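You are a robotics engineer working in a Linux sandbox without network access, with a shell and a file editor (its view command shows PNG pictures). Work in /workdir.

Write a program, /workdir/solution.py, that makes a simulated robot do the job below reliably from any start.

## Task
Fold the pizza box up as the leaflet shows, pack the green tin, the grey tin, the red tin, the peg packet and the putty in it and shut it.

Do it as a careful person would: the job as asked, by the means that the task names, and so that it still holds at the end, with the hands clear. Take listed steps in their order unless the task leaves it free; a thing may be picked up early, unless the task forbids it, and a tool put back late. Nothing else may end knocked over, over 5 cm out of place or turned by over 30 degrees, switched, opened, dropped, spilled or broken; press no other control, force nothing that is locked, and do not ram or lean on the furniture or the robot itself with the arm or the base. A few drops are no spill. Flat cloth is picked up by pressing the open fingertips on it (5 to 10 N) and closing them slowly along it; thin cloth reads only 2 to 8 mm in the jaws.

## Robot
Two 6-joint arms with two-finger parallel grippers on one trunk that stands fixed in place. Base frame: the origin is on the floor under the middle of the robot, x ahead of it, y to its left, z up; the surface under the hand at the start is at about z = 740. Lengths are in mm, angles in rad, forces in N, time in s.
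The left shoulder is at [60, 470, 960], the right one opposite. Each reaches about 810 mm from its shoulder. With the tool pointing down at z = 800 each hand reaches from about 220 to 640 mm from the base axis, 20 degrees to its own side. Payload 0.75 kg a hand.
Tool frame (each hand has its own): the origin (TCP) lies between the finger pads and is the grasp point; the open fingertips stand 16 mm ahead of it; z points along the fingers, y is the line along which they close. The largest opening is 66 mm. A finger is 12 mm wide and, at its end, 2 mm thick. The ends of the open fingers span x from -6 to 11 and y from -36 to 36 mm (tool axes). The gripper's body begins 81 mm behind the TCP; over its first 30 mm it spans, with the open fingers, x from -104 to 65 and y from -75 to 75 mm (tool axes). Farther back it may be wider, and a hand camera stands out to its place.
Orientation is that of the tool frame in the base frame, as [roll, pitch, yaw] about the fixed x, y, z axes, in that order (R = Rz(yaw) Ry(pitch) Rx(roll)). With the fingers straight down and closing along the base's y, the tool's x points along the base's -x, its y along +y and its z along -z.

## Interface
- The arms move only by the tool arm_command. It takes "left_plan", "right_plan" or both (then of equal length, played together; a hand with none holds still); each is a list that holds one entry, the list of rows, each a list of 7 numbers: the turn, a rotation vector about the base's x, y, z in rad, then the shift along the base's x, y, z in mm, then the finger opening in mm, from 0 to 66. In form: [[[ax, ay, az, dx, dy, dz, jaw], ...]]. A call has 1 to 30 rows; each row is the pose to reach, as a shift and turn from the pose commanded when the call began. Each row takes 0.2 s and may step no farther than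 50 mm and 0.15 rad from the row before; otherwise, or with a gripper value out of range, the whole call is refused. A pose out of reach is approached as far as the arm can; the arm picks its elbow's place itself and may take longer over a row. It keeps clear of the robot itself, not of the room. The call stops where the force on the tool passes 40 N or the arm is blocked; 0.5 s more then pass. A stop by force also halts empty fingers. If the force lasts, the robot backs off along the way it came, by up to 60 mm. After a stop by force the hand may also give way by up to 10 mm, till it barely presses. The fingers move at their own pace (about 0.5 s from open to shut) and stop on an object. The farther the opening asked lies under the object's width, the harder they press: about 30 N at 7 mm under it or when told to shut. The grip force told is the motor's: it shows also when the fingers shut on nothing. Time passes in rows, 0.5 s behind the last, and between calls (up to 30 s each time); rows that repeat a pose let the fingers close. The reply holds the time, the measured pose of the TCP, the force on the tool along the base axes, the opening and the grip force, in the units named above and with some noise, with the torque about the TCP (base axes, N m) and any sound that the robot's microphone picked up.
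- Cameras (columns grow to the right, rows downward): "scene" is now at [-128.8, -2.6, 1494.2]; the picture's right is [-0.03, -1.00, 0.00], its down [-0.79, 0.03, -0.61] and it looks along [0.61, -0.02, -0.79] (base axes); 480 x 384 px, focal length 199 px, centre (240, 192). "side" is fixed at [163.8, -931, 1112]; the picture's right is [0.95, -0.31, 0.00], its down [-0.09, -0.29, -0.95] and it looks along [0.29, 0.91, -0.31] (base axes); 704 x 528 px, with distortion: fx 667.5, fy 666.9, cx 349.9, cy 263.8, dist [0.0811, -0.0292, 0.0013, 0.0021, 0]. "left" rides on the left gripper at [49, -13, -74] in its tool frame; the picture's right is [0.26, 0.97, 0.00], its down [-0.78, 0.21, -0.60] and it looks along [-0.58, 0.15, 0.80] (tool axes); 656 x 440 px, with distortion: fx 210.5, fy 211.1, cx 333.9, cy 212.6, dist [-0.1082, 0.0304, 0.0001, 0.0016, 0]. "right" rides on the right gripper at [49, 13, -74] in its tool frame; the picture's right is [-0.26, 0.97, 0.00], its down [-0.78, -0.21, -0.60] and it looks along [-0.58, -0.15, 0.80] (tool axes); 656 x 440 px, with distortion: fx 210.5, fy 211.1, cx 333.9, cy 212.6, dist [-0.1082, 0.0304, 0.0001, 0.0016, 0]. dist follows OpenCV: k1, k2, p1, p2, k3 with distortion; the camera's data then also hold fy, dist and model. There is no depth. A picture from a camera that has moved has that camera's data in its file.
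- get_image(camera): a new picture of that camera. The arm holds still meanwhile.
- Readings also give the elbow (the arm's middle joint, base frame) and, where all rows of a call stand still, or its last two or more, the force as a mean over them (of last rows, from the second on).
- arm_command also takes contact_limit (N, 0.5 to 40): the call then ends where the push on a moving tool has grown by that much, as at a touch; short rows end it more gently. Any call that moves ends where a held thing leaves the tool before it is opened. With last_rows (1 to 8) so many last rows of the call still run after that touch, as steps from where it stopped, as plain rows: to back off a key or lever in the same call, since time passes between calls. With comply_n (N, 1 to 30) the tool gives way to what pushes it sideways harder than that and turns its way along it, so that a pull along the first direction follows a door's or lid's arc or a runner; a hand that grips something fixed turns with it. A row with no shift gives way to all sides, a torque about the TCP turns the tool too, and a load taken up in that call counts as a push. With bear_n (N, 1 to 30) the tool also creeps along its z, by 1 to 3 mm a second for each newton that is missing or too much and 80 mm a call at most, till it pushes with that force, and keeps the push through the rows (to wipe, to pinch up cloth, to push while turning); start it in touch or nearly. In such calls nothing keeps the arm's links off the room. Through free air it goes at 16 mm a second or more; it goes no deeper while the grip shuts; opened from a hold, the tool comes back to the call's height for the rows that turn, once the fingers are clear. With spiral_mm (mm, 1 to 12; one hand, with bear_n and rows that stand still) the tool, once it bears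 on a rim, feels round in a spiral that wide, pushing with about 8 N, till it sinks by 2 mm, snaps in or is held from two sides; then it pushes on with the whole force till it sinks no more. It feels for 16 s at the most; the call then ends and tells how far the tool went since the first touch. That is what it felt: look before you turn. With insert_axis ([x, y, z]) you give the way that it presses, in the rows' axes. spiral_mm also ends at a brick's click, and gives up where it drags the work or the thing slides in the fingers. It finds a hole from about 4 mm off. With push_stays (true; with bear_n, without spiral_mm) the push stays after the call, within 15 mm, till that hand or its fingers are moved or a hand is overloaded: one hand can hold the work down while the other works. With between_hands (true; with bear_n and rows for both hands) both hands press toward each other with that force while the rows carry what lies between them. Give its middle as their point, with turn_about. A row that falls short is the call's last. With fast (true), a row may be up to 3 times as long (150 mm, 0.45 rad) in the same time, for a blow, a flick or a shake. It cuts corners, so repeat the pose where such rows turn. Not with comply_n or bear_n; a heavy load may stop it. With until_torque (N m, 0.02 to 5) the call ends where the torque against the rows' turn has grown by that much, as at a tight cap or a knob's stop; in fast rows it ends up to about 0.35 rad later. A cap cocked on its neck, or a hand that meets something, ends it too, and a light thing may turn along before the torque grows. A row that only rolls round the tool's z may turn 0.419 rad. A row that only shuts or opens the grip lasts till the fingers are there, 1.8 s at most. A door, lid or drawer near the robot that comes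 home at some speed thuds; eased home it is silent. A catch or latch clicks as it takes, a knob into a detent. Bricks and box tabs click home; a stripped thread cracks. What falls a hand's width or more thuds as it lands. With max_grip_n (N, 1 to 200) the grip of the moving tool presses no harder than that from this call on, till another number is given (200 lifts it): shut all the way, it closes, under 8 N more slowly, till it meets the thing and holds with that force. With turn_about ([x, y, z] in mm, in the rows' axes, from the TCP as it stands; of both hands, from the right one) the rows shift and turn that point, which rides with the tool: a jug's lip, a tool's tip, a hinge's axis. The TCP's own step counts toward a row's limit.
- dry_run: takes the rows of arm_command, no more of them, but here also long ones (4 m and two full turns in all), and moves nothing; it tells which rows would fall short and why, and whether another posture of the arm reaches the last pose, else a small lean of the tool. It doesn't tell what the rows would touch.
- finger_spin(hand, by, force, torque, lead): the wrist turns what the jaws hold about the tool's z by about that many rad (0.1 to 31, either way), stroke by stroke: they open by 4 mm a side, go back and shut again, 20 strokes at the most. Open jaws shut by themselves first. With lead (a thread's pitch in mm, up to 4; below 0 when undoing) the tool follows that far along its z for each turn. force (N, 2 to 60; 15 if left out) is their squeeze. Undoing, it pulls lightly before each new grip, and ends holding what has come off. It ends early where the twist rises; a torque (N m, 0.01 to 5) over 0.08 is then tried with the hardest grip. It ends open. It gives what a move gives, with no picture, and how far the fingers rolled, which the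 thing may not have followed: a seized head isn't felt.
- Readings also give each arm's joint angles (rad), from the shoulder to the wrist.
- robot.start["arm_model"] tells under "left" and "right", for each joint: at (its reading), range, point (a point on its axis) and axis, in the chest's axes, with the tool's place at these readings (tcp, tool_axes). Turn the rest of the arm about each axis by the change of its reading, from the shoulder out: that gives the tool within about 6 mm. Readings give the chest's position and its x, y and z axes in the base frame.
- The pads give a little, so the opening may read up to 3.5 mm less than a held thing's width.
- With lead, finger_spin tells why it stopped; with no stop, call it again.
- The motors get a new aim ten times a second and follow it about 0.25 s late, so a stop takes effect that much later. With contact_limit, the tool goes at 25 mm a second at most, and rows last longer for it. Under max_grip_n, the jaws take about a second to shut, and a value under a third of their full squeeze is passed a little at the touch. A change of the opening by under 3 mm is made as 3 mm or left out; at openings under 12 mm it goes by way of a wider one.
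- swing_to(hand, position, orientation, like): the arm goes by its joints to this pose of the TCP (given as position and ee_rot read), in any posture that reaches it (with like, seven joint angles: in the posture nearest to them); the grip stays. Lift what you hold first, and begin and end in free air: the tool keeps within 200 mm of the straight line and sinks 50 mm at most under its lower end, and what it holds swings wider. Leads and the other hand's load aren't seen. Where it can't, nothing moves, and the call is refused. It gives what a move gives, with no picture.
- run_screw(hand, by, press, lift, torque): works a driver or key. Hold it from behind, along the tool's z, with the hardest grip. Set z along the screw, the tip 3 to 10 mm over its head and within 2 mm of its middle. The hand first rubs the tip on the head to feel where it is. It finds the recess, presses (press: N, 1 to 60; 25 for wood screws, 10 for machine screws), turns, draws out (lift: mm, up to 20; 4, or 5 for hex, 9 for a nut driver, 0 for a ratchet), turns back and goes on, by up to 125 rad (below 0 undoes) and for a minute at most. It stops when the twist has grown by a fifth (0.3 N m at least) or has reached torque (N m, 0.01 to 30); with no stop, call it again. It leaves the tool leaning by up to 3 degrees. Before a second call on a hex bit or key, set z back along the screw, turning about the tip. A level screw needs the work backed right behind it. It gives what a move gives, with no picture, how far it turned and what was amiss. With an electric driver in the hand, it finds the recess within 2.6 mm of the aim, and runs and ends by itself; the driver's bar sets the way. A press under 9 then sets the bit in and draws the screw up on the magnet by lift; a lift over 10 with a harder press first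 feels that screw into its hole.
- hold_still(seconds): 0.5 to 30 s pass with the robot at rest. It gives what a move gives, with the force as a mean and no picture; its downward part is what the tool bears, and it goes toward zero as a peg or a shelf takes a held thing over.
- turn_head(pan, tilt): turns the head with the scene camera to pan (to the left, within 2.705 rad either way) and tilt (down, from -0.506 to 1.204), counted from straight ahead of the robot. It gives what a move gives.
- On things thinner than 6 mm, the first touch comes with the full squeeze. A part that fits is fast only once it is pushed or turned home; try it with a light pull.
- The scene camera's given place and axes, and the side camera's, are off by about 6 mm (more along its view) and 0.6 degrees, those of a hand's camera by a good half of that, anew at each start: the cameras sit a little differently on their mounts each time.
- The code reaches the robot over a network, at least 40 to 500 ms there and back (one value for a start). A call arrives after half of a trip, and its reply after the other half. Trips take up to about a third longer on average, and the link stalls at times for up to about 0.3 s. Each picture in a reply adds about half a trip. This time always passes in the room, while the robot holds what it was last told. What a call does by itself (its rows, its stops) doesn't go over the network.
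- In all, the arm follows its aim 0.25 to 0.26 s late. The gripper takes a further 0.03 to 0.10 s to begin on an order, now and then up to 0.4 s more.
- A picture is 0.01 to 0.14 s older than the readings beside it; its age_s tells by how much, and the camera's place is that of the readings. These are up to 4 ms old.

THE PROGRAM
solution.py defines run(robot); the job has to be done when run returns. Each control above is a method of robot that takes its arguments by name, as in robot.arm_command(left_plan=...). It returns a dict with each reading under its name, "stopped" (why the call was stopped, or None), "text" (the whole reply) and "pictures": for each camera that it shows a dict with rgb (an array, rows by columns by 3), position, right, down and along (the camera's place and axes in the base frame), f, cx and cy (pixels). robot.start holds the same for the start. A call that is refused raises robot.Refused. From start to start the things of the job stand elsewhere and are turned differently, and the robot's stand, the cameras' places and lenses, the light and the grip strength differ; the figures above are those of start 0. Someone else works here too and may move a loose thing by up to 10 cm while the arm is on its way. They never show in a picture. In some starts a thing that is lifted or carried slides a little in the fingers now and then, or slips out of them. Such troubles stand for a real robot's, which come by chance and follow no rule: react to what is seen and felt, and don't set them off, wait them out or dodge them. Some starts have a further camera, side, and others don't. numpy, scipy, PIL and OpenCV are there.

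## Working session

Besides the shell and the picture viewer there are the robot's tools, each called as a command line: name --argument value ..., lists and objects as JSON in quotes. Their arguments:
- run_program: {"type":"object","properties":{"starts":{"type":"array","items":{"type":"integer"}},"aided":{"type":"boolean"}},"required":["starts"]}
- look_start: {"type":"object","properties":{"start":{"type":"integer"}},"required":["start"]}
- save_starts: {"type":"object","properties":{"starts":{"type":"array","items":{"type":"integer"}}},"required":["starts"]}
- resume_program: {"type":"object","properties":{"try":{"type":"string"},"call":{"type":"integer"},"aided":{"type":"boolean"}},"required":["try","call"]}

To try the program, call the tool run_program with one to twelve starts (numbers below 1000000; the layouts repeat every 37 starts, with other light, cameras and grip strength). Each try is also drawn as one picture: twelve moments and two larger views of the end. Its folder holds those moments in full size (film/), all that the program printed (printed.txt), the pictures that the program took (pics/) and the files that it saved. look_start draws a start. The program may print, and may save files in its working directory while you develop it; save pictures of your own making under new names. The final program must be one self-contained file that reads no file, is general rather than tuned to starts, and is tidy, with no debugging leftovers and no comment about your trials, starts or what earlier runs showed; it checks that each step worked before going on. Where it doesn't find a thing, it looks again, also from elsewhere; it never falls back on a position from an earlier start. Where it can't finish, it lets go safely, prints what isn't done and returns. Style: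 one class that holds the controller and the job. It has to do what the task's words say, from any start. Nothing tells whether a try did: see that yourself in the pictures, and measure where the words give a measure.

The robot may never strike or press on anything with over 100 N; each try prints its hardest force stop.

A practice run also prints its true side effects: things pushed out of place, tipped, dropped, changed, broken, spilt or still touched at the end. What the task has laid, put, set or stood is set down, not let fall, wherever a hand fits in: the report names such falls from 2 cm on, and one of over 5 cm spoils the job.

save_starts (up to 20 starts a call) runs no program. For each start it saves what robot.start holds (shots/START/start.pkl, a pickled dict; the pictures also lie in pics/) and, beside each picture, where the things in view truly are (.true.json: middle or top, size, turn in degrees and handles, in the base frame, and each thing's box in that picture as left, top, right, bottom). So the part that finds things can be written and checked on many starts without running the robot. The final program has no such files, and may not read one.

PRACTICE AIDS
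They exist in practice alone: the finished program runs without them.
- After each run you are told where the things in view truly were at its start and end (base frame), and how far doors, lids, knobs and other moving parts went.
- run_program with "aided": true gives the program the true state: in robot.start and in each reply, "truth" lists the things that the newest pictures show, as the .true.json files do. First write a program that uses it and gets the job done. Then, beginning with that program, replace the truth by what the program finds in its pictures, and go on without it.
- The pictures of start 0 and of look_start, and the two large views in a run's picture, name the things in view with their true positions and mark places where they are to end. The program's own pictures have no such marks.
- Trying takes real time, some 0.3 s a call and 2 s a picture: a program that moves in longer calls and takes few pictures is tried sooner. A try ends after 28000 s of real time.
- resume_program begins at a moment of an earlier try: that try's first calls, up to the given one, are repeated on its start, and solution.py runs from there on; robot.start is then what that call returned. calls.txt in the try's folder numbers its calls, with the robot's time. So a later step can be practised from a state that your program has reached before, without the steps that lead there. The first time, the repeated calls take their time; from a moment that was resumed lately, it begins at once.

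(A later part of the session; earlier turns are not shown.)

```bash
cd /workdir && ls && wc -l src/* && cat src/10_head.py src/20_ctrl.py
```

```text
dev
geo.py
lay.py
o
pics
py
runs
s
shots
show.py
solution.py
src
start0
tmp
  393 src/10_head.py
  257 src/20_ctrl.py
  274 src/30_vision.py
  205 src/35_things.py
  337 src/40_job.py
    3 src/90_main.py
 1469 total
"""Fold a pizza box from its flat blank, pack five things into it and shut it."""

import re
from functools import partial
from itertools import product
from types import SimpleNamespace

import cv2
import numpy as np
from scipy.ndimage import map_coordinates
from scipy.spatial.transform import Rotation

# ---------------------------------------------------------------- the robot
HANDS = {"left": 1, "right": -1}
JOINTS = [0, 1, 3, 4, 5, 6]
TABLE_Z = 740.0
STAND_X, STAND_Z = 179.0, 833.0
TIP = np.array([3.0, 0.0, 16.0])
TIP_CORNERS = np.array([[5.3, -33.3, -0.3], [5.3, 33.3, -0.3]])
TIP_HALF = 5.3
OPEN = 66.0
UP = np.array([0.0, 0.0, 1.0])
DOWN = np.diag([-1.0, 1.0, -1.0])
ROW_TIME = 0.2
BASE = np.eye(4)

# The hand as boxes in the fingertip frame: from and to in x, in y from its middle, and in z.
FINGER_BOXES = np.array([[-9, 9, 0, 7, -12, 0], [-14, 14, 0, 12, -26, -12],
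                         [-20, 20, 0, 19, -44, -26], [-27, 27, 0, 28, -91, -44]])
BODY_BOXES = np.array([[-30, 30, 0, 75, -116, -91], [30, 62, 0, 28, -111, -91],
                       [-113, -30, 0, 25, -151, -111], [-33, 33, 0, 33, -245, -116]])

# Joint lag in rad: sag per unit of gravity load, and friction without and with that load.
LINK_WEIGHTS = np.array([0.8, 0.35, 1.0])
SAG = np.array([0.0, 24.8, 26.3, 74.0, 49.0, 0.0]) / 1000
FRICTION = np.array([4.9, 1.2, 6.0, 2.2, 2.0, 5.0]) / 1000
LOAD_FRICTION = np.array([0.0, 14.5, 3.7, 9.0, 9.0, 0.0]) / 1000
STIFFNESS = np.array([90, 265, 227, 78, 80, 20]) * 1000.0  # N mm per rad

# Spread of what is calibrated: joint zeros, shift and tilt of an arm's foot, camera mount.
ARM_SPREAD = np.array([.015, .012, .012, .045, .045, .045, 8, 8, 5, .003, .003,
                       2.5, 2.5, 3, .004, .004, .004])
CAMERA_SPREAD = np.array([5, 5, 8, .008, .008, .008])

# ---------------------------------------------------------------- the box
# Box frame: origin on the table under the middle of the floor, u across the blank away from
# the robot, v toward the front wall, w up.
CARD = 2.8
SIDE_U, WALL_V, EAR_V, WALL_H = 91.5, 96.6, 93.2, 53.0
TOP_V, INNER_V, INNER_END_V = 149.6, 156.3, 206.3
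WING_U, WING_END_U, FLAP_V, FLAP_END_V = 86.9, 131.5, 332.6, 378.0
WORK_PLACE = np.array([395.0, -12.0, 0.0])  # x, y and turn at which both hands reach every panel

# ---------------------------------------------------------------- the things to pack
# A colour is a cone in the plane of red over green and blue over green (logarithms against the
# white table): its direction, its half opening in degrees, and where its apex lies.
THINGS = {
    name: SimpleNamespace(size=np.array(size, float), round=size[0] == size[1],
                          hue=np.array(hue), opening=opening, apex=apex)
    for name, size, hue, opening, apex in (
        ("green tin", (33, 33, 24), (-0.99, -0.15), 22, 0.18),
        ("grey tin", (33, 33, 24), (-0.7, 0.7), 33, -0.14),
        ("red tin", (33, 33, 24), (1.0, -0.05), 28, 0.18),
        ("peg packet", (53, 36, 18), (0.08, -1.0), 16, 0.2),
        ("putty", (58, 34, 20), (-0.6, 0.8), 26, 0.15))}
TIN_HOMES = np.array([(-50, 40), (0, 40), (50, 40)])  # in the box frame
BLOCK_HOMES = np.array([(-36, -36), (36, -36)])
PARKING = [(574, y) for y in range(-370, 201, 15)] + [(525, 190), (530, -372)]
LEAFLET_X, LEAFLET_SLOPE = 610.0, 0.5

# Where the left and the right hand look from: x, y, height, yaw, lean along x and along y.
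BOX_STATION = ((395, 125, 160, -90, 0, 10), (395, -300, 200, 90, 0, -10))
SEARCH_STATIONS = (((500, 150, 210, 0, -18, 8), (500, -220, 210, 0, -18, -5)),
                   ((390, 70, 200, 0, -8, 12), (390, -250, 200, 0, -8, 0)),
                   ((570, 250, 190, 0, -22, 0), (560, -350, 190, 0, -18, 0)),
                   ((300, 130, 200, 0, 0, 5), (300, -250, 200, 0, 0, -5)))


def mirrored(half):
    return half + [(-u, v) for u, v in reversed(half)]


def make_panels():
    """Each panel's parent, a point and the direction of its crease, and its flat outline."""
    table = {
        "floor": (None, (0, 0), (1, 0), mirrored([(SIDE_U, WALL_V), (SIDE_U, -WALL_V)])),
        "front": ("floor", (0, WALL_V), (1, 0), mirrored([(92.5, TOP_V), (92.5, WALL_V)])),
        "top": ("front", (0, TOP_V), (1, 0), mirrored([(88.7, INNER_V), (88.7, TOP_V)])),
        "inner": ("top", (0, INNER_V), (1, 0), mirrored(
            [(33, INNER_END_V), (34, 209.2), (67, 209.2), (68, INNER_END_V), (86, INNER_END_V),
             (88.5, INNER_V)])),
        "back": ("floor", (0, -WALL_V), (-1, 0), mirrored([(90, -WALL_V), (90, -TOP_V)])),
        "lid": ("back", (0, -TOP_V), (-1, 0), mirrored([(WING_U, -TOP_V), (WING_U, -FLAP_V)])),
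        "flap": ("lid", (0, -FLAP_V), (-1, 0), mirrored([(82.3, -FLAP_V), (70.2, -FLAP_END_V)])),
    }
    for name, s in (("far", 1), ("near", -1)):
        side = [(SIDE_U, EAR_V), (144.4, EAR_V), (144.4, -EAR_V), (SIDE_U, -EAR_V)]
        front_ear = [(94, EAR_V), (94, 152), (132.4, 152), (142.3, 133.5), (142.3, EAR_V)]
        back_ear = [(142.3, -EAR_V), (142.3, -134), (132.6, -153.4), (94, -153.4), (94, -EAR_V)]
        wing = [(WING_U, -157.7), (98.4, -160.9), (107.7, -168.2), (116.8, -179.5),
                (124.1, -191.5), (WING_END_U, -207.7), (WING_END_U, -309.8), (WING_U, -327.6)]
        for part, parent, point, axis, outline in (
                ("side", "floor", (SIDE_U, 0), (0, -s), side),
                ("front ear", name + " side", (118, EAR_V), (1, 0), front_ear),
                ("back ear", name + " side", (118, -EAR_V), (-1, 0), back_ear),
                ("wing", "lid", (WING_U, -241), (0, -s), wing)):
            table[f"{name} {part}"] = (parent, (s * point[0], point[1]), axis,
                                       [(s * u, v) for u, v in outline[::s]])
    return {name: SimpleNamespace(parent=parent, point=np.array([*point, CARD / 2]),
                                  axis=np.array([*axis, 0.0]),
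                                  outline=np.array([(u, v, CARD / 2) for u, v in outline]))
            for name, (parent, point, axis, outline) in table.items()}


PANELS = make_panels()


# ---------------------------------------------------------------- geometry
def unit(vector):
    vector = np.asarray(vector, float)
    return vector / (np.linalg.norm(vector, axis=-1, keepdims=True) + 1e-12)


def turn(vector):
    return cv2.Rodrigues(np.asarray(vector, float))[0]


def turn_vector(rotation):
    return Rotation.from_matrix(rotation).as_rotvec()


def turn_deg(axis, degrees):
    return turn(unit(axis) * np.radians(degrees))


def pose(rotation=None, position=(0, 0, 0)):
    result = np.eye(4)
    if rotation is not None:
        result[:3, :3] = rotation
    result[:3, 3] = position
    return result


def inverse(frame):
    return pose(frame[:3, :3].T, -frame[:3, :3].T @ frame[:3, 3])


def apply(frame, points):
    return np.asarray(points, float) @ frame[:3, :3].T + frame[:3, 3]


def about(rotation, point):
    return pose(rotation, point - rotation @ point)


def shifted(frame, shift):
    return pose(frame[:3, :3], frame[:3, 3] + shift)


def cos(degrees):
    return np.cos(np.radians(degrees))


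def sin(degrees):
    return np.sin(np.radians(degrees))


def tool(yaw=0.0, lean_u=0.0, lean_v=0.0):
    """A hand's rotation: rolled by yaw, the wrist leaning toward +v, then toward +u (degrees)."""
    lean = turn_deg((0, 1, 0), lean_u) @ turn_deg((-1, 0, 0), lean_v)
    return lean @ turn_deg(UP, yaw) @ DOWN


def stop(position, rotation, jaw=0.0, push=(0, 0, 0), finger=(0, 0, 0)):
    """A waypoint. The position is that of the middle between the fingertips, or else that of
    the lowest inner corner of the fingertip which lies in the direction `finger`."""
    side = np.sign(np.round(rotation[:, 1] @ finger, 3))
    corner = (np.clip(-60 * rotation[2, 0], -TIP_HALF, TIP_HALF) * np.any(finger), side * jaw / 2, 0)
    return SimpleNamespace(pose=pose(rotation, position - rotation @ corner), jaw=float(jaw),
                           push=np.array(push, float))


def carried(frame, waypoint):
    return SimpleNamespace(pose=frame @ waypoint.pose, jaw=waypoint.jaw,
                           push=frame[:3, :3] @ waypoint.push)


def on_table(place):
    return pose(turn((0, 0, place[2])), (place[0], place[1], TABLE_Z))


def panel_frames(angles):
    """For each panel the map from flat-blank coordinates to the box frame."""
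    frames = {None: np.eye(4)}
    for name, panel in PANELS.items():
        fold = about(turn_deg(panel.axis, angles.get(name, 0.0)), panel.point)
        frames[name] = frames[panel.parent] @ fold
    del frames[None]
    return frames


def within(outline, points):
    """Which of the 2D points lie inside the polygon."""
    x, y = points[..., 0, None], points[..., 1, None]
    a, b = outline, np.roll(outline, -1, axis=0)
    cross = a[:, 0] + (y - a[:, 1]) * (b[:, 0] - a[:, 0]) / (b[:, 1] - a[:, 1] + 1e-9)
    return (((a[:, 1] > y) != (b[:, 1] > y)) & (x < cross)).sum(-1) % 2 == 1


def on_blank(points):
    return np.any([within(panel.outline, points) for panel in PANELS.values()], axis=0)


def make_rim(step=4.0):
    """Points round all panels of the flat blank, their outward normals and their panels."""
    points, normals, owners = [], [], []
    for k, panel in enumerate(PANELS.values()):
        for a, b in zip(panel.outline, np.roll(panel.outline, -1, axis=0)):
            length, along = np.linalg.norm(b - a), unit(b - a)
            for t in np.linspace(2, length - 2, int(length / step)) if length > 6 else ():
                points.append(a + along * t)
                normals.append(np.cross(UP, along))
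                owners.append(k)
    return SimpleNamespace(points=np.array(points), normals=np.array(normals), owners=np.array(owners))


RIM = make_rim()


def folded(angles, owners, points, weight=1.0):
    """Points of the flat blank (directions, with weight 0) in the frame of the folded box."""
    frames = np.array(list(panel_frames(angles).values()))[owners]
    return np.einsum("nij,nj->ni", frames[:, :3, :3], points) + weight * frames[:, :3, 3]


def cast(eye, points, level=0.0):
    """Where the lines from the eye through the points meet a level; heights count from the table."""
    return eye[:2] + (points - eye)[..., :2] * (eye[2] - level) / np.maximum(eye[2] - points[..., 2:], 10)


def top_face(name, place):
    """The outline of a thing's top face, with its height above the table."""
    thing, angles = THINGS[name], np.radians(np.arange(0, 360, 22.5))
    ring = np.c_[np.cos(angles), np.sin(angles)]
    if not thing.round:
        ring /= np.abs(ring).max(1, keepdims=True)
    return apply(on_table(place), np.c_[ring / 2, np.ones(16)] * thing.size) - TABLE_Z * UP


def clearance(target, jaw, obstacles, load=None):
    """The least distance of the hand, and of a load of that size, from the obstacle points."""
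    boxes = [FINGER_BOXES + (0, 0, jaw / 2, jaw / 2, 0, 0), BODY_BOXES]
    if load is not None:
        boxes.append([[-load[0] / 2, load[0] / 2, 0, jaw / 2, -load[2], 8]])
    boxes, local = np.vstack(boxes)[:, None], apply(inverse(target), obstacles)
    local[:, 1] = np.abs(local[:, 1])
    local = local[(np.abs(local[:, 0]) < 150) & (local[:, 1] < 110)]
    beyond = np.maximum(np.maximum(boxes[..., ::2] - local, local - boxes[..., 1::2]), 0)
    return np.sqrt((beyond ** 2).sum(-1).min(initial=35.0 ** 2))


# ---------------------------------------------------------------- fitting
def climb(score, values, steps, scales):
    """Raise the score by trying steps, ever finer ones; return the values and their score."""
    best = score(values)
    for scale, step in product(scales, steps):
        for trial in [values + k * scale * step for k in (-1, 1, -2, 2, -3, 3)]:
            gain = score(trial) - best
            if gain > 0:
                values, best = trial, best + gain
    return values, best


def descend(values, prior, spread, terms):
    """Robust Gauss-Newton steps on the values, in place. A term holds a misfit function,
    the indices of the values that it depends on, its weight and its outlier scale."""
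    for _ in range(3):
        normal = np.diag(1 / spread ** 2)
        slope = normal @ (values - prior)
        for misfit, free, weight, scale in terms:
            residual, columns = misfit(), []
            for k in free:
                values[k] += spread[k] * 1e-4
                columns.append((misfit() - residual) / (spread[k] * 1e-4))
                values[k] -= spread[k] * 1e-4
            jacobian = np.array(columns)
            weighted = jacobian * weight / (1 + (residual / scale) ** 2) ** 1.5
            normal[np.ix_(free, free)] += weighted @ jacobian.T
            slope[free] += weighted @ residual
        values -= np.linalg.solve(normal, slope)


# ---------------------------------------------------------------- pictures
def camera_mount(hand):
    """The hand camera's nominal pose in the fingertip frame."""
    s = HANDS[hand]
    along = unit([-0.577, 0.1528 * s, 0.802])
    right = unit([0.256 * s, 0.9667, 0.0])
    return pose(np.c_[right, np.cross(along, right), along], [48.7, -12.87 * s, -74.9] - TIP)


def project(view, camera, points):
    """Pixels of the points, and whether they lie in the picture."""
    local = (points - camera[:3, 3]) @ camera[:3, :3]
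    ahead = local[..., 2] > 0.36 * np.linalg.norm(local, axis=-1)
    depth = np.where(ahead, local[..., 2], 1e6)
    x, y = local[..., 0] / depth, local[..., 1] / depth
    k1, k2, p1, p2, k3 = view.dist
    r2 = x * x + y * y
    gain = 1 + r2 * (k1 + r2 * (k2 + r2 * k3))
    column = (x * gain + 2 * p1 * x * y + p2 * (r2 + 2 * x * x)) * view.lens[0, 0] + view.lens[0, 2]
    row = (y * gain + p1 * (r2 + 2 * y * y) + 2 * p2 * x * y) * view.lens[1, 1] + view.lens[1, 2]
    height, width = view.tan.shape
    seen = ahead & (column > 3) & (column < width - 4) & (row > 3) & (row < height - 4)
    return np.stack([column, row], axis=-1), seen


def sample(image, pixels):
    return map_coordinates(image, [pixels[..., 1], pixels[..., 0]], order=1, mode="nearest")


def plan_grid(low, high, cell, height=0.0):
    """A grid of points at a height above the table."""
    x, y = np.meshgrid(*(np.arange(a, b, cell) for a, b in zip(low, high)), indexing="ij")
    return np.stack([x, y, np.full(x.shape, TABLE_Z + height)], axis=-1)


def covered(votes, grid, polygons):
    """The sum of the votes on a grid that lie within any of the polygons."""
    mask, cell = np.zeros(votes.shape, np.uint8), grid[1, 0, 0] - grid[0, 0, 0]
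    for polygon in polygons:
        corners = (polygon - grid[0, 0, :2])[:, ::-1] * 16 / cell
        cv2.fillPoly(mask, [np.round(corners).astype(np.int32)], 1, shift=4)
    return float((votes * mask).sum())


def shades(colour):
< truncated lines 360-388 >
...edge runs all round it between these radii."""
    dx, dy = np.gradient(plan, cell)
    power = dx * dx + dy * dy + 0.02 ** 2
    parts = (((dx * dx - dy * dy) / power, np.cos), (2 * dx * dy / power, np.sin))
    sectors = [sum(ring_mean(part, cell, inner, outer, lambda a: 6 * wave(2 * a) * (a // (np.pi / 3) % 6 == k))
                   for part, wave in parts) for k in range(6)]
    return (np.mean(sectors, axis=0) + np.min(sectors, axis=0)) / 2


def image_normals(view, camera, points, normals, tangents):
    """Pixels of points on an edge, the edge's outward normals there, and which are in view."""
    pixels, seen = project(view, camera, points)
    along = project(view, camera, points + tangents)[0] - pixels
    across = unit(np.stack([along[:, 1], -along[:, 0]], axis=1))
    outward = project(view, camera, points + normals)[0] - pixels
    return pixels, across * np.sign((outward * across).sum(1))[:, None], seen


def strongest_step(strength, offsets, reach):
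    """For each row of edge strengths, the sub-pixel offset of its best peak and the peak."""
    rows = np.arange(len(strength))
    best = 3 + np.argmax(strength[:, 3:-3] * np.exp(-0.5 * (offsets[3:-3] / reach) ** 2), axis=1)
    near = best[:, None] + np.arange(-3, 4)
    peak = strength[rows, best]
    weight = np.maximum(strength[rows[:, None], near] - 0.4 * peak[:, None], 0) + 1e-9
    return (weight * offsets[near]).sum(1) / weight.sum(1), peak


class Setback(Exception):
    """A step did not go as planned."""


class PizzaBoxJob:
    """The controller of both arms, their perception, and the job itself."""

    def __init__(self, robot):
        self.robot = robot
        self.reply = robot.start
        self.arms = {hand: self.make_arm(hand) for hand in HANDS}
        self.errors = {name: np.zeros(len(ARM_SPREAD if name in HANDS else CAMERA_SPREAD))
                       for name in robot.start["pictures"]}
        self.place = np.zeros(3)
        self.angles = {name: 0.0 for name in PANELS}
        self.things = {}
        self.sounds = []
        for hand in HANDS:
            self.resync(hand)

    # ------------------------------------------------------------ kinematics
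    def make_arm(self, hand):
        model = self.reply["arm_model"][hand]
        points = np.array(model["point"])[JOINTS] + np.round(self.reply["chest position"])
        upper = points[2] - points[1]
        forward = np.cross(model["axis"][1], (0, 0, 1))
        return SimpleNamespace(
            shoulder=points[1], upper=np.linalg.norm(upper),
            kink=np.arctan2(upper @ forward, upper[2]) - model["at"][1],
            fore=np.linalg.norm(points[4] - points[2]),
            hand=TIP + (0, 0, np.linalg.norm(np.subtract(model["tcp"], model["point"][5]))),
            limits=np.array(model["range"])[JOINTS], sense=-HANDS[hand], jaw=OPEN,
            joints=None, command=None, drift=np.zeros(6), trim=np.zeros(6), push=np.zeros(3))

    def chain(self, hand, joints):
        """Fingertip pose, joint places and joint axes of the nominal arm."""
        arm, q = self.arms[hand], joints
        waist = turn((0, 0, arm.sense * q[0]))
        fore = waist @ turn((0, q[1] + q[2] - np.pi / 2, 0)) @ turn((arm.sense * q[3], 0, 0))
        end = fore @ turn((0, q[4], 0)) @ turn((arm.sense * q[5], 0, 0)) @ turn((0, np.pi / 2, 0))
        lift = q[1] + arm.kink
        elbow = arm.shoulder + waist @ (np.sin(lift), 0, np.cos(lift)) * arm.upper
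        wrist = elbow + fore[:, 0] * arm.fore
        places = np.array([arm.shoulder, arm.shoulder, elbow, wrist, wrist, wrist])
        axes = np.array([arm.sense * waist[:, 2], waist[:, 1], waist[:, 1],
                         arm.sense * fore[:, 0], fore[:, 1], arm.sense * end[:, 2]])
        return pose(end, wrist + end @ arm.hand), places, axes

    def nominal_joints(self, hand, target):
        """Joint angles of the nominal arm for a fingertip pose, elbow up and wrist down."""
        arm = self.arms[hand]
        x, y, z = target[:3, 3] - target[:3, :3] @ arm.hand - arm.shoulder
        span = min(np.linalg.norm([x, y, z]), arm.upper + arm.fore - 0.01)
        a, b = arm.upper, arm.fore
        lift = np.arctan2(np.hypot(x, y), z) - np.arccos((a * a + span ** 2 - b * b) / (2 * a * span))
        bend = np.pi - np.arccos((a * a + b * b - span ** 2) / (2 * a * b))
        heading = np.arctan2(y, x)
        fore = turn((0, 0, heading)) @ turn((0, lift + bend - np.pi / 2, 0))
        rest = fore.T @ target[:3, :3] @ turn((0, -np.pi / 2, 0))
        return np.array([arm.sense * heading, lift - arm.kink, bend + arm.kink,
                         arm.sense * np.arctan2(rest[1, 0], -rest[2, 0]),
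                         np.arccos(np.clip(rest[0, 0], -1, 1)),
                         arm.sense * np.arctan2(rest[0, 1], rest[0, 2])])

    def foot_error(self, hand):
        error = self.errors[hand]
        return shifted(about(turn((*error[9:11], 0)), self.arms[hand].shoulder), error[6:9])

    def tip_at(self, hand, joints):
        """Where the fingertips truly are at these joint readings."""
        return self.foot_error(hand) @ self.chain(hand, joints + self.errors[hand][:6])[0]

    def joints_for(self, hand, target):
        nominal = self.nominal_joints(hand, inverse(self.foot_error(hand)) @ target)
        return nominal - self.errors[hand][:6]

    def slack(self, hand, target):
        """How far (rad) the pose keeps the joints from their limits and singular postures."""
        joints, limits = self.joints_for(hand, target), self.arms[hand].limits
        return min(*(joints - limits[:, 0] - 0.08), *(limits[:, 1] - 0.08 - joints),
                   joints[2] - 0.62, joints[4] - 0.25)

    def read_joints(self, hand):
        rotation = Rotation.from_euler("xyz", self.reply[hand + "_ee_rot"]).as_matrix()
        return self.nominal_joints(
            hand, pose(rotation, self.reply[hand + "_position"] + rotation @ TIP))

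    def tip(self, hand):
        """Where the fingertips have got to."""
        return self.tip_at(hand, self.read_joints(hand))

    def lag(self, hand):
        """How far the fingertips are from where they were sent, in the box's axes."""
        return (self.tip(hand) - self.aim(hand))[:3, 3] @ self.box()[:3, :3]

    def aim(self, hand):
        """Where the fingertips were last sent."""
        return self.tip_at(hand, self.arms[hand].joints)

    def command_for(self, hand, joints, drift):
        """The TCP command that lands the soft arm on these joints when they move as in drift."""
        frame, places, axes = self.chain(hand, joints)
        masses = np.array([places[2], places[4], places[4] + 100 * frame[:3, 2]])
        levers = np.cross(masses[None] - places[:, None], (0, 0, -0.001))
        moments = np.einsum("jmk,jk->jm", levers, axes)
        moments[3:, 0] = 0
        load = moments @ LINK_WEIGHTS
        sent = joints - SAG * load + drift * (FRICTION + LOAD_FRICTION * np.abs(load))
        sent += self.arms[hand].trim + self.strain(hand, joints)
        return self.chain(hand, sent)[0] @ pose(None, -TIP)

    def strain(self, hand, joints):
        """How far the joints must be overdriven for the fingertips to push as wanted."""
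        frame, places, axes = self.chain(hand, joints)
        return np.cross(axes, frame[:3, 3] - places) @ self.arms[hand].push / STIFFNESS

    # ------------------------------------------------------------ motion
    def resync(self, hand):
        """Take the command from the readings, where it isn't known."""
        arm = self.arms[hand]
        arm.joints, arm.drift, arm.trim = self.read_joints(hand), np.zeros(6), np.zeros(6)
        arm.push = np.zeros(3)
        arm.command = self.command_for(hand, arm.joints, arm.drift)

    def anchor(self, hand):
        """Command the hand to where it is, so that its command is known again."""
        self.resync(hand)
        self.swing(hand, self.tip(hand))

    def swing(self, hand, target):
        """Go to a pose in free air by an absolute command, so that the command is known."""
        arm = self.arms[hand]
        joints = self.joints_for(hand, target)
        drift = np.clip((joints - arm.joints) / 0.02, -1, 1)
        command = self.command_for(hand, joints, drift)
        self.reply = self.robot.swing_to(
            hand=hand, position=command[:3, 3].tolist(),
            orientation=Rotation.from_matrix(command[:3, :3]).as_euler("xyz").tolist(),
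            like=np.insert(joints, 2, 0.0).tolist())
        arm.joints, arm.drift, arm.command = joints, drift, command

    def between(self, hand, start, end):
        """A function for the poses from start to end; the wrist rolls the way that it can."""
        normal = np.cross(start[:3, 2], end[:3, 2])
        lean = unit(normal) * np.arctan2(np.linalg.norm(normal), start[:3, 2] @ end[:3, 2])
        roll = turn_vector((turn(lean) @ start[:3, :3]).T @ end[:3, :3])[2]
        wrist = self.joints_for(hand, end)[5] - self.joints_for(hand, start)[5]
        roll += 2 * np.pi * round((self.arms[hand].sense * wrist - roll) / (2 * np.pi))
        shift = end[:3, 3] - start[:3, 3]

        def at(t):
            return pose(turn(lean * t) @ start[:3, :3] @ turn((0, 0, roll * t)),
                        start[:3, 3] + shift * t)
        return at, np.linalg.norm(shift), np.hypot(np.linalg.norm(lean), roll)

    def last_stop(self, hand):
        arm = self.arms[hand]
        return SimpleNamespace(pose=self.aim(hand), jaw=arm.jaw, push=arm.push)

    def move(self, paths, speed=150.0, frame=None, **options):
        """Lead the hands through their waypoints, which are given in the box frame unless another
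        frame is named. Two hands keep step waypoint by waypoint."""
        frame = self.box() if frame is None else frame
        stops = {hand: [self.last_stop(hand)] + [carried(frame, point) for point in path]
                 for hand, path in paths.items()}
        rows = {hand: [] for hand in paths}
        for k in range(max(map(len, stops.values())) - 1):
            ends = {hand: (path + path[-1:] * (k + 1))[k:k + 2] for hand, path in stops.items()}
            legs, count = {}, 0.01
            for hand, (a, b) in ends.items():
                legs[hand], length, angle = self.between(hand, a.pose, b.pose)
                count = max(count, (length + abs(b.jaw - a.jaw) / 4) / (speed * ROW_TIME),
                            angle / np.clip(speed / 500, 0.04, 0.11),
                            np.linalg.norm(b.push - a.push) / 3)
            for t in np.linspace(0, 1, int(np.ceil(count - 0.001)) + 1)[1:]:
                for hand, (a, b) in ends.items():
                    rows[hand].append(SimpleNamespace(
                        pose=legs[hand](t), jaw=a.jaw + (b.jaw - a.jaw) * t,
                        push=a.push + (b.push - a.push) * t))
        # The jaws answer about a row sooner than the arm does, so they are told a row later.
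        if any(len({point.jaw for point in path}) > 1 for path in stops.values()):
            for hand, points in rows.items():
                jaws = [self.arms[hand].jaw] + [point.jaw for point in points]
                rows[hand] = [SimpleNamespace(pose=point.pose, jaw=jaw, push=point.push)
                              for point, jaw in zip(points + points[-1:], jaws)]
        return self.play(rows, **options)

    def plan(self, hand, points):
        """The rows of one call for these waypoints (base frame)."""
        arm, rows = self.arms[hand], []
        origin = arm.command
        for point in points:
            before = arm.joints + self.strain(hand, arm.joints)
            arm.joints = self.joints_for(hand, point.pose)
            arm.push, arm.jaw = point.push, float(np.clip(point.jaw, 0, OPEN))
            step = arm.joints + self.strain(hand, arm.joints) - before
            arm.drift = np.clip(arm.drift + step / 0.0005, -1, 1)
            arm.trim = arm.trim * np.exp(-np.abs(step).max() / 0.1)
            arm.command = self.command_for(hand, arm.joints, arm.drift)
            rows.append([*turn_vector(arm.command[:3, :3] @ origin[:3, :3].T).tolist(),
                         *(arm.command[:3, 3] - origin[:3, 3]).tolist(), arm.jaw])
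        return rows

    def play(self, rows, **options):
        """Send waypoints (base frame) as they are, one a row. Card that yields between the jaws
        ends a call as if it had slipped; then both hands take up where they left off."""
        if any(self.slack(hand, point.pose) < -0.2 for hand in rows for point in rows[hand]):
            raise Setback("a pose is out of reach")
        while any(rows.values()):
            plans = {hand + "_plan": [self.plan(hand, points[:30])] for hand, points in rows.items()}
            self.reply = self.robot.arm_command(**plans, **options)
            self.sounds += re.findall(r"\w+", str(self.reply.get("heard")))
            done, reason = 30, self.reply["stopped"]
            if reason:
                goals = {hand: [self.last_stop(hand)] for hand in HANDS}
                for hand in HANDS:
                    self.anchor(hand)
                row = re.search(r"row (\d+).*held thing", reason)
                if not row:
                    raise Setback(reason)
                done = int(row[1])
                goals.update({hand: points[:done][-1:] for hand, points in rows.items()})
                self.move(goals, 40, BASE)
            rows = {hand: points[done:] for hand, points in rows.items()}

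    def rest(self, *hands, rows=1, **options):
        return self.play({hand: [self.last_stop(hand)] * rows for hand in hands}, **options)

    def settle(self, *hands, tolerance=0.8):
        """In free air, trim the commands until the fingertips are where they were sent."""
        for _ in range(3):
            off = [hand for hand in hands
                   if np.linalg.norm((self.tip(hand) - self.aim(hand))[:3, 3]) > tolerance]
            if not off:
                return
            for hand in off:
                arm = self.arms[hand]
                error = arm.joints - self.read_joints(hand)
                arm.trim = np.clip(arm.trim + 0.8 * error * (error * arm.drift > 0), -0.02, 0.02)
                arm.drift = np.where(np.abs(error) > 0.0007, np.sign(error), arm.drift)
            self.rest(*off)

    def grip(self, hand, jaw, **options):
        """Set the finger opening with the arm at rest; return the opening reached."""
        self.arms[hand].jaw = float(jaw)
        self.rest(hand, rows=2, **options)
        return self.reply[hand + "_finger_gap"]

    def reachable(self, hand, target, margin=0.1):
        """The pose, leant toward the shoulder by as much as the arm needs to reach it."""
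        axis = np.cross((0, 0, 1), self.arms[hand].shoulder - target[:3, 3])
        for degrees in range(0, 60, 3):
            leant = pose(turn_deg(axis, degrees) @ target[:3, :3], target[:3, 3])
            if self.joints_for(hand, leant)[2] > 0.62 + margin:
                break
        return leant
```

```bash
cd /workdir && cat src/30_vision.py
```

```text
    # ------------------------------------------------------------ seeing
    def make_view(self, name, picture):
        colour = cv2.GaussianBlur(np.asarray(picture["rgb"], np.float32), (0, 0), 0.7)
        total = colour.sum(2)
        tan = (colour[..., 0] - colour[..., 2]) / (total + 20)
        limit = np.where(np.abs(tan) < 0.1, 0.4, 0.12) * np.percentile(total, 90)
        dark = (total < limit).astype(np.uint8)
        dark = cv2.dilate(cv2.morphologyEx(dark, cv2.MORPH_OPEN, np.ones((7, 7))), np.ones((7, 7)))
        left, _, right = np.linalg.svd(np.c_[picture["right"], picture["down"], picture["along"]])
        told = pose(left @ right, picture["position"])
        joints = None
        if name in HANDS:
            joints = self.nominal_joints(name, told @ inverse(camera_mount(name)))
        return SimpleNamespace(
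            name=name, colour=colour, shade=shades(colour), tan=tan, dark=dark.astype(np.float32),
            told=told, joints=joints, dist=np.array(picture.get("dist", np.zeros(5)), float),
            lens=np.array([[picture["f"], 0, picture["cx"]],
                           [0, picture.get("fy", picture["f"]), picture["cy"]], [0, 0, 1]], float))

    def look(self, name):
        return self.make_view(name, self.robot.get_image(camera=name)["pictures"][name])

    def camera(self, view):
        """The calibrated pose of the camera when it took this view."""
        error = self.errors[view.name]
        mount = pose(turn(error[-3:]), error[-6:-3])
        if view.name in HANDS:
            return self.tip_at(view.name, view.joints) @ camera_mount(view.name) @ mount
        return view.told @ mount

    def box(self):
        return on_table(self.place)

    def find_blank(self, views):
        """Match the blank's shape against a plan view of card colour; tell how well it fits."""
        cell = 5.0
        grid = plan_grid((-150, -750), (900, 750), cell, CARD)
        x, y = grid[..., 0], grid[..., 1]
        votes, weights = np.zeros_like(x), np.zeros_like(x)
        for view in views:
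            pixels, seen = project(view, self.camera(view), grid)
            seen &= (sample(view.dark, pixels) < 0.5) & (x > STAND_X - 40)
            tan = sample(view.tan, pixels)
            table = seen & (x < 620) & (np.abs(y + 100) < 300)
            if table.sum() > 500:
                white, card = np.percentile(tan[table], [15, 85])
                weight = seen * (0.3 if view.name in HANDS else 1.0)
                votes += weight * np.clip((tan - white) / max(card - white, 0.08) * 4 - 2.6, -1, 1)
                weights += weight
        plan = (votes / np.maximum(weights, 0.5)).astype(np.float32)
        span = np.arange(-84, 85) * cell
        local = np.stack(np.meshgrid(span, span, indexing="ij"), axis=-1)
        inside = on_blank(local).astype(np.float32)
        shape = 2.5 * inside - 1.5 * cv2.dilate(inside, np.ones((13, 13)))
        best = -np.inf
        for degrees in range(-60, 61, 2):
            spin = cv2.getRotationMatrix2D((84, 84), degrees, 1)
            score = cv2.matchTemplate(plan, cv2.warpAffine(shape, spin, shape.shape), cv2.TM_CCORR)
            if score.max() > best:
                best = score.max()
                i, j = np.unravel_index(score.argmax(), score.shape)
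                self.place = np.array([x[i + 84, 0], y[0, j + 84], np.radians(degrees)])
        return best / inside.sum()

    def edges(self, view, reach):
        """Points of the box's outline against the table, and where the view shows them."""
        camera = inverse(self.box()) @ self.camera(view)
        eye, fold = camera[:3, 3], partial(folded, self.angles, RIM.owners)
        points, normals, tangents = fold(RIM.points), fold(RIM.normals, 0), fold(np.cross(UP, RIM.normals), 0)
        out = unit(np.cross(tangents, points - eye))
        out *= np.sign((out * normals).sum(1, keepdims=True))
        probes = cast(eye, points + out * np.reshape((-3, 0.5, 5), (3, 1, 1)))
        hidden = np.any([within(cast(eye, apply(frame, PANELS[name].outline)), probes)
                         for name, frame in panel_frames(self.angles).items()], axis=0)
        flat = RIM.points + CARD / 2 * UP * np.sign((out * np.cross(normals, tangents)).sum(1, keepdims=True))
        pixels, across, seen = image_normals(view, camera, fold(flat), out, tangents)
        seen &= hidden[0] & ~hidden[1] & ~hidden[2] & (sample(view.dark, pixels) < 0.5)
        pixels, across = pixels[seen], across[seen]
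        offsets = np.arange(-reach - 3, reach + 3.01, 0.5)
        line = pixels[:, None] + across[:, None] * offsets[:, None]
        tan = sample(view.tan, line)
        white = np.abs(sample(view.shade[..., 2], line + 3 * across[:, None])) < 0.16
        strength = (tan[:, :-4] - tan[:, 4:]) * (white & (sample(view.dark, line) < 0.5))[:, 2:-2]
        offset, peak = strongest_step(strength, offsets[2:-2], reach)
        good = peak > 0.03
        return SimpleNamespace(view=view, sought=seen.sum(), owners=RIM.owners[seen][good], flat=flat[seen][good],
                               pixels=(pixels + across * offset[:, None])[good], across=across[good])

    def edge_misfit(self, edges, place, points):
        shown = project(edges.view, inverse(on_table(place)) @ self.camera(edges.view), points)[0]
        return ((shown - edges.pixels) * edges.across).sum(1)

    def fingertip_pixels(self, views):
        """The corners of the two open fingertips, which stay dark in all views of a hand."""
        bright = np.percentile([view.colour.max(2) for view in views], 75, axis=0)
        expected = project(views[0], camera_mount(views[0].name), TIP_CORNERS)[0]
        corners = []
        for (column, row), side in zip((expected - 25).astype(int), (-1, 1)):
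            patch = cv2.resize(bright[row:row + 50, column:column + 50], None, fx=4, fy=4,
                               interpolation=cv2.INTER_CUBIC)
            dark = patch < np.percentile(patch, [3, 70]).mean()
            _, labels, stats, _ = cv2.connectedComponentsWithStats(dark.astype(np.uint8))
            ys, xs = np.nonzero(labels == 1 + stats[1:, cv2.CC_STAT_AREA].argmax())
            k = np.argmin(ys + 0.5 * side * xs)
            corners.append([column + (xs[k] - 1.5) / 4, row + (ys[k] - 2.5) / 4])
        return np.array(corners)

    def calibrate(self, views):
        """Fit the arms' and cameras' errors and the blank's place to the blank's rim in all
        views; return for each camera the number of rim points that fit and their share."""
        names = list(self.errors)
        spread = np.concatenate([ARM_SPREAD if n in HANDS else CAMERA_SPREAD for n in names]
                                + [[200, 200, 1]])
        values = np.concatenate([self.errors[n] for n in names] + [self.place])
        ends = np.cumsum([len(self.errors[n]) for n in names])
        *parts, self.place = np.split(values, ends)
        self.errors = dict(zip(names, parts))
        *slots, place_slots = np.split(np.arange(len(values)), ends)
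        slots = dict(zip(names, slots))
        prior = np.r_[np.zeros(ends[-1]), self.place]
        own = {hand: [view for view in views if view.name == hand] for hand in HANDS}
        corners = {hand: self.fingertip_pixels(own[hand]) for hand in HANDS}

        def tip_misfit(view):
            mount = inverse(self.tip_at(view.name, view.joints)) @ self.camera(view)
            return (project(view, mount, TIP_CORNERS)[0] - corners[view.name]).ravel()

        for reach in (30, 20, 12, 7, 4, 3, 3):
            found = [self.edges(view, max(3, reach / 4) if view.name == "scene" else reach) for view in views]
            terms = [(partial(self.edge_misfit, edges, self.place, edges.flat),
                      np.r_[slots[edges.view.name], place_slots], 1.0, reach / 4) for edges in found]
            terms += [(partial(tip_misfit, own[hand][0]), slots[hand], 8.0, reach) for hand in HANDS]
            descend(values, prior, spread * np.sqrt(3 / reach), terms)
        return [((np.abs(term[0]()) < 1.5).sum() + 20) / (edges.sought + 20)
                for edges, term in zip(found, terms) if edges.view.name in HANDS]

    def survey(self):
        """Find the blank, look at it from several postures and calibrate both arms on it."""
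        views = [self.make_view(*item) for item in self.robot.start["pictures"].items()]
        self.find_blank(views)
        for hand in HANDS:
            self.swing(hand, shifted(self.tip(hand), (0, 0, -30)))
        stations = (  # v of each hand, then u, height, yaw and leans, mirrored for the right hand
            (110, -230, -10, 190, 0, -12, 10), (190, -120, 40, 130, -80, 0, 25),
            (50, -290, 70, 140, -150, 12, 30), (150, -200, 90, 90, -60, -12, 35),
            (30, -300, 20, 100, 40, -18, 8), (180, -130, -20, 120, -30, 18, 15))
        for v_left, v_right, u, height, yaw, lean_u, lean_v in stations:
            goals = {}
            for (hand, s), v in zip(HANDS.items(), (v_left, v_right)):
                position = apply(self.box(), (u, v, height))
                position[0] = max(position[0], STAND_X + 100)
                goal = self.reachable(hand, pose(tool(s * yaw, lean_u, s * lean_v), position))
                goals[hand] = [stop(position, goal[:3, :3], OPEN)] * 2
            self.move(goals, frame=BASE)
            views += [self.look(hand) for hand in HANDS]
        views += self.overlook() + self.look_from(SEARCH_STATIONS[0])
        self.find_blank(views)
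        fits = self.calibrate(views)
        self.dbg(f"calibrated {np.round(np.array(fits) * 100).astype(int)}")
        if min(fits) < 0.3:
            raise Setback("the pictures of the blank disagree")

    def box_top(self):
        return folded(self.angles, RIM.owners, RIM.points)[:, 2].max()

    def look_from(self, station):
        """A view from each hand. A station gives each its x, y, height, yaw and leans."""
        top = self.box_top()
        goals = {}
        for hand, (x, y, height, *angles) in zip(HANDS, station):
            goal = self.reachable(hand, pose(tool(*angles), (x, y, TABLE_Z + max(height, top + 40))))
            goals[hand] = stop(goal[:3, 3], goal[:3, :3], OPEN)
        self.travel(goals, BASE, linger=True)
        return [self.look(hand) for hand in HANDS]

    def overlook(self):
        return self.look_from(BOX_STATION)

    def fit_box(self, views, moved):
        """Fit the box's place and fold angles to the views: roughly by the card-coloured area,
        then by its outline. Return the share of the outline that fits."""
        grid = plan_grid((STAND_X, -420), (LEAFLET_X, 240), 3.0)
        plans = []
        for view in views:
            pixels, seen = project(view, self.camera(view), grid)
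            warmth = sample(view.shade[..., 1] - view.shade[..., 2], pixels)
            votes = np.clip((warmth - 0.25) / 0.1, -1, 1) * seen * (sample(view.dark, pixels) < 0.5)
            plans.append((self.camera(view)[:3, 3] - TABLE_Z * UP, votes))
        prior = np.r_[self.place, list(self.angles.values())]
        spread = np.r_[30, 30, 0.15, [30 if name in moved else 3 if angle else 0.01
                                      for name, angle in self.angles.items()]]
        free = np.flatnonzero(spread > 0.01)

        def area_score(values):
            frame = shifted(on_table(values), -TABLE_Z * UP)
            panels = [apply(frame @ fold, PANELS[name].outline)
                      for name, fold in panel_frames(dict(zip(PANELS, values[3:]))).items()]
            return (sum(covered(votes, grid, [cast(eye, panel) for panel in panels]) for eye, votes in plans)
                    - 4 * (((values - prior) / spread) ** 2).sum())

        def misfit(edges):
            return self.edge_misfit(edges, values, folded(dict(zip(PANELS, values[3:])), edges.owners, edges.flat))

        steps = np.diag(spread)[[0, 1, 2] + [3 + list(PANELS).index(name) for name in moved]]
        values = climb(area_score, prior.copy(), steps, (0.3, 1, 0.3, 0.1, 0.1))[0]
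        for reach in (12, 7, 4, 3):
            self.place, self.angles = values[:3].copy(), dict(zip(PANELS, values[3:]))
            found = [self.edges(view, reach) for view in views]
            descend(values, prior, spread / 3, [(partial(misfit, edges), free, 1.0, reach / 3) for edges in found])
        self.place, self.angles = values[:3].copy(), dict(zip(PANELS, values[3:]))
        return sum((np.abs(misfit(edges)) < 1.5).sum() for edges in found) / (sum(edges.sought for edges in found) + 10)

    def locate(self, *moved):
        """Measure the box's place and folds; the named creases may be far from what is expected."""
        if self.fit_box(self.overlook(), moved) < 0.4:
            raise Setback("the box doesn't look as it should")

    def spot(self, name, view, low, high, bonus=0.0):
        """The place within these bounds that looks most like the thing, and how much so (0 to 1)."""
        thing, cell = THINGS[name], 1.25
        grid = plan_grid(np.subtract(low, 50), np.add(high, 50), cell, thing.size[2] - 5 * (not thing.round))
        eye = self.camera(view)[:3, 3]
        pixels, seen = project(view, self.camera(view), grid)
        seen &= unit(eye - grid)[..., 2] > 0.55
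        like = sample(likeness(view, name), pixels) * seen
        light, red, blue = (sample(view.shade[..., k], pixels) for k in range(3))
        if thing.round:
            plain = np.abs(light - cv2.GaussianBlur(light, (0, 0), 1.5)) < 0.08
            score = 1.7 * ring_mean(like * plain, cell, -1, 11) * roundness(light, cell, 12.8, 17)
        else:
            like = cv2.morphologyEx(like, cv2.MORPH_CLOSE, np.ones((9, 9)))
            score = ring_mean(like, cell, -1, 21) - 3 * ring_mean(like, cell, 42, 50)
        score -= 1.5 * ring_mean((blue - red > 0.4) & (light > -1.5) & (like < 0.5), cell, 35, 50)
        rank = (score + bonus * (np.linalg.norm(grid - grid.mean((0, 1)), axis=2) < 20))[40:-40, 40:-40]
        best = np.add(np.unravel_index(rank.argmax(), rank.shape), 40)
        place = np.r_[grid[tuple(best)][:2], 0.0]

        def filled(values):
            top = top_face(name, values)
            corners = cast(eye - TABLE_Z * UP, np.r_[top, top * (1, 1, 0)], grid[0, 0, 2] - TABLE_Z)
            return covered(votes, grid[near], [cv2.convexHull(corners.astype(np.float32))[:, 0]])
        if not thing.round:
            near = tuple(slice(k - 40, k + 41) for k in best)
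            votes = (like - 0.45 * seen * (light > -1.7))[near]
            place = max((climb(filled, place + (0, 0, yaw), np.diag([1, 1, 0.06]), (4, 2, 1, 0.4))
                         for yaw in (0, 1, 2)), key=lambda fit: fit[1])[0]
        return place, score[tuple(best)]

    def find(self, *names):
        """Find these things, from further stations where one isn't seen."""
        scores = dict.fromkeys(names, 0.45)
        for station in SEARCH_STATIONS:
            for view, name in product(self.look_from(station), [name for name in names if scores[name] < 0.75]):
                place, score = self.spot(name, view, (STAND_X + 20, -500), (760, 360))
                if score > scores[name]:
                    self.things[name], scores[name] = place, score
            if min(scores.values()) >= 0.75:
                break
        for name in names:
            if scores[name] == 0.45:
                self.things.pop(name, None)
                raise Setback(f"the {name} is nowhere to be seen")
            self.dbg(f"spot {name} {self.things[name]} {scores[name]:.2f}", thing=name)

    def glance(self, hand, name, expected):
        """Look for a thing with the hand above it; tell whether it lies about as expected."""
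        place, score = self.spot(name, self.look(hand), expected[:2] - 110, expected[:2] + 110, 0.2)
        place[2] = expected[2] + (not THINGS[name].round) * ((place[2] - expected[2] + np.pi / 2) % np.pi - np.pi / 2)
        self.things[name] = place
        self.dbg(f"glance {place} {score:.2f}", thing=name)
        if score < 0.4:
            self.find(name)
        return score >= 0.4 and np.all(np.abs(place - expected) < (8, 8, 0.25))
```

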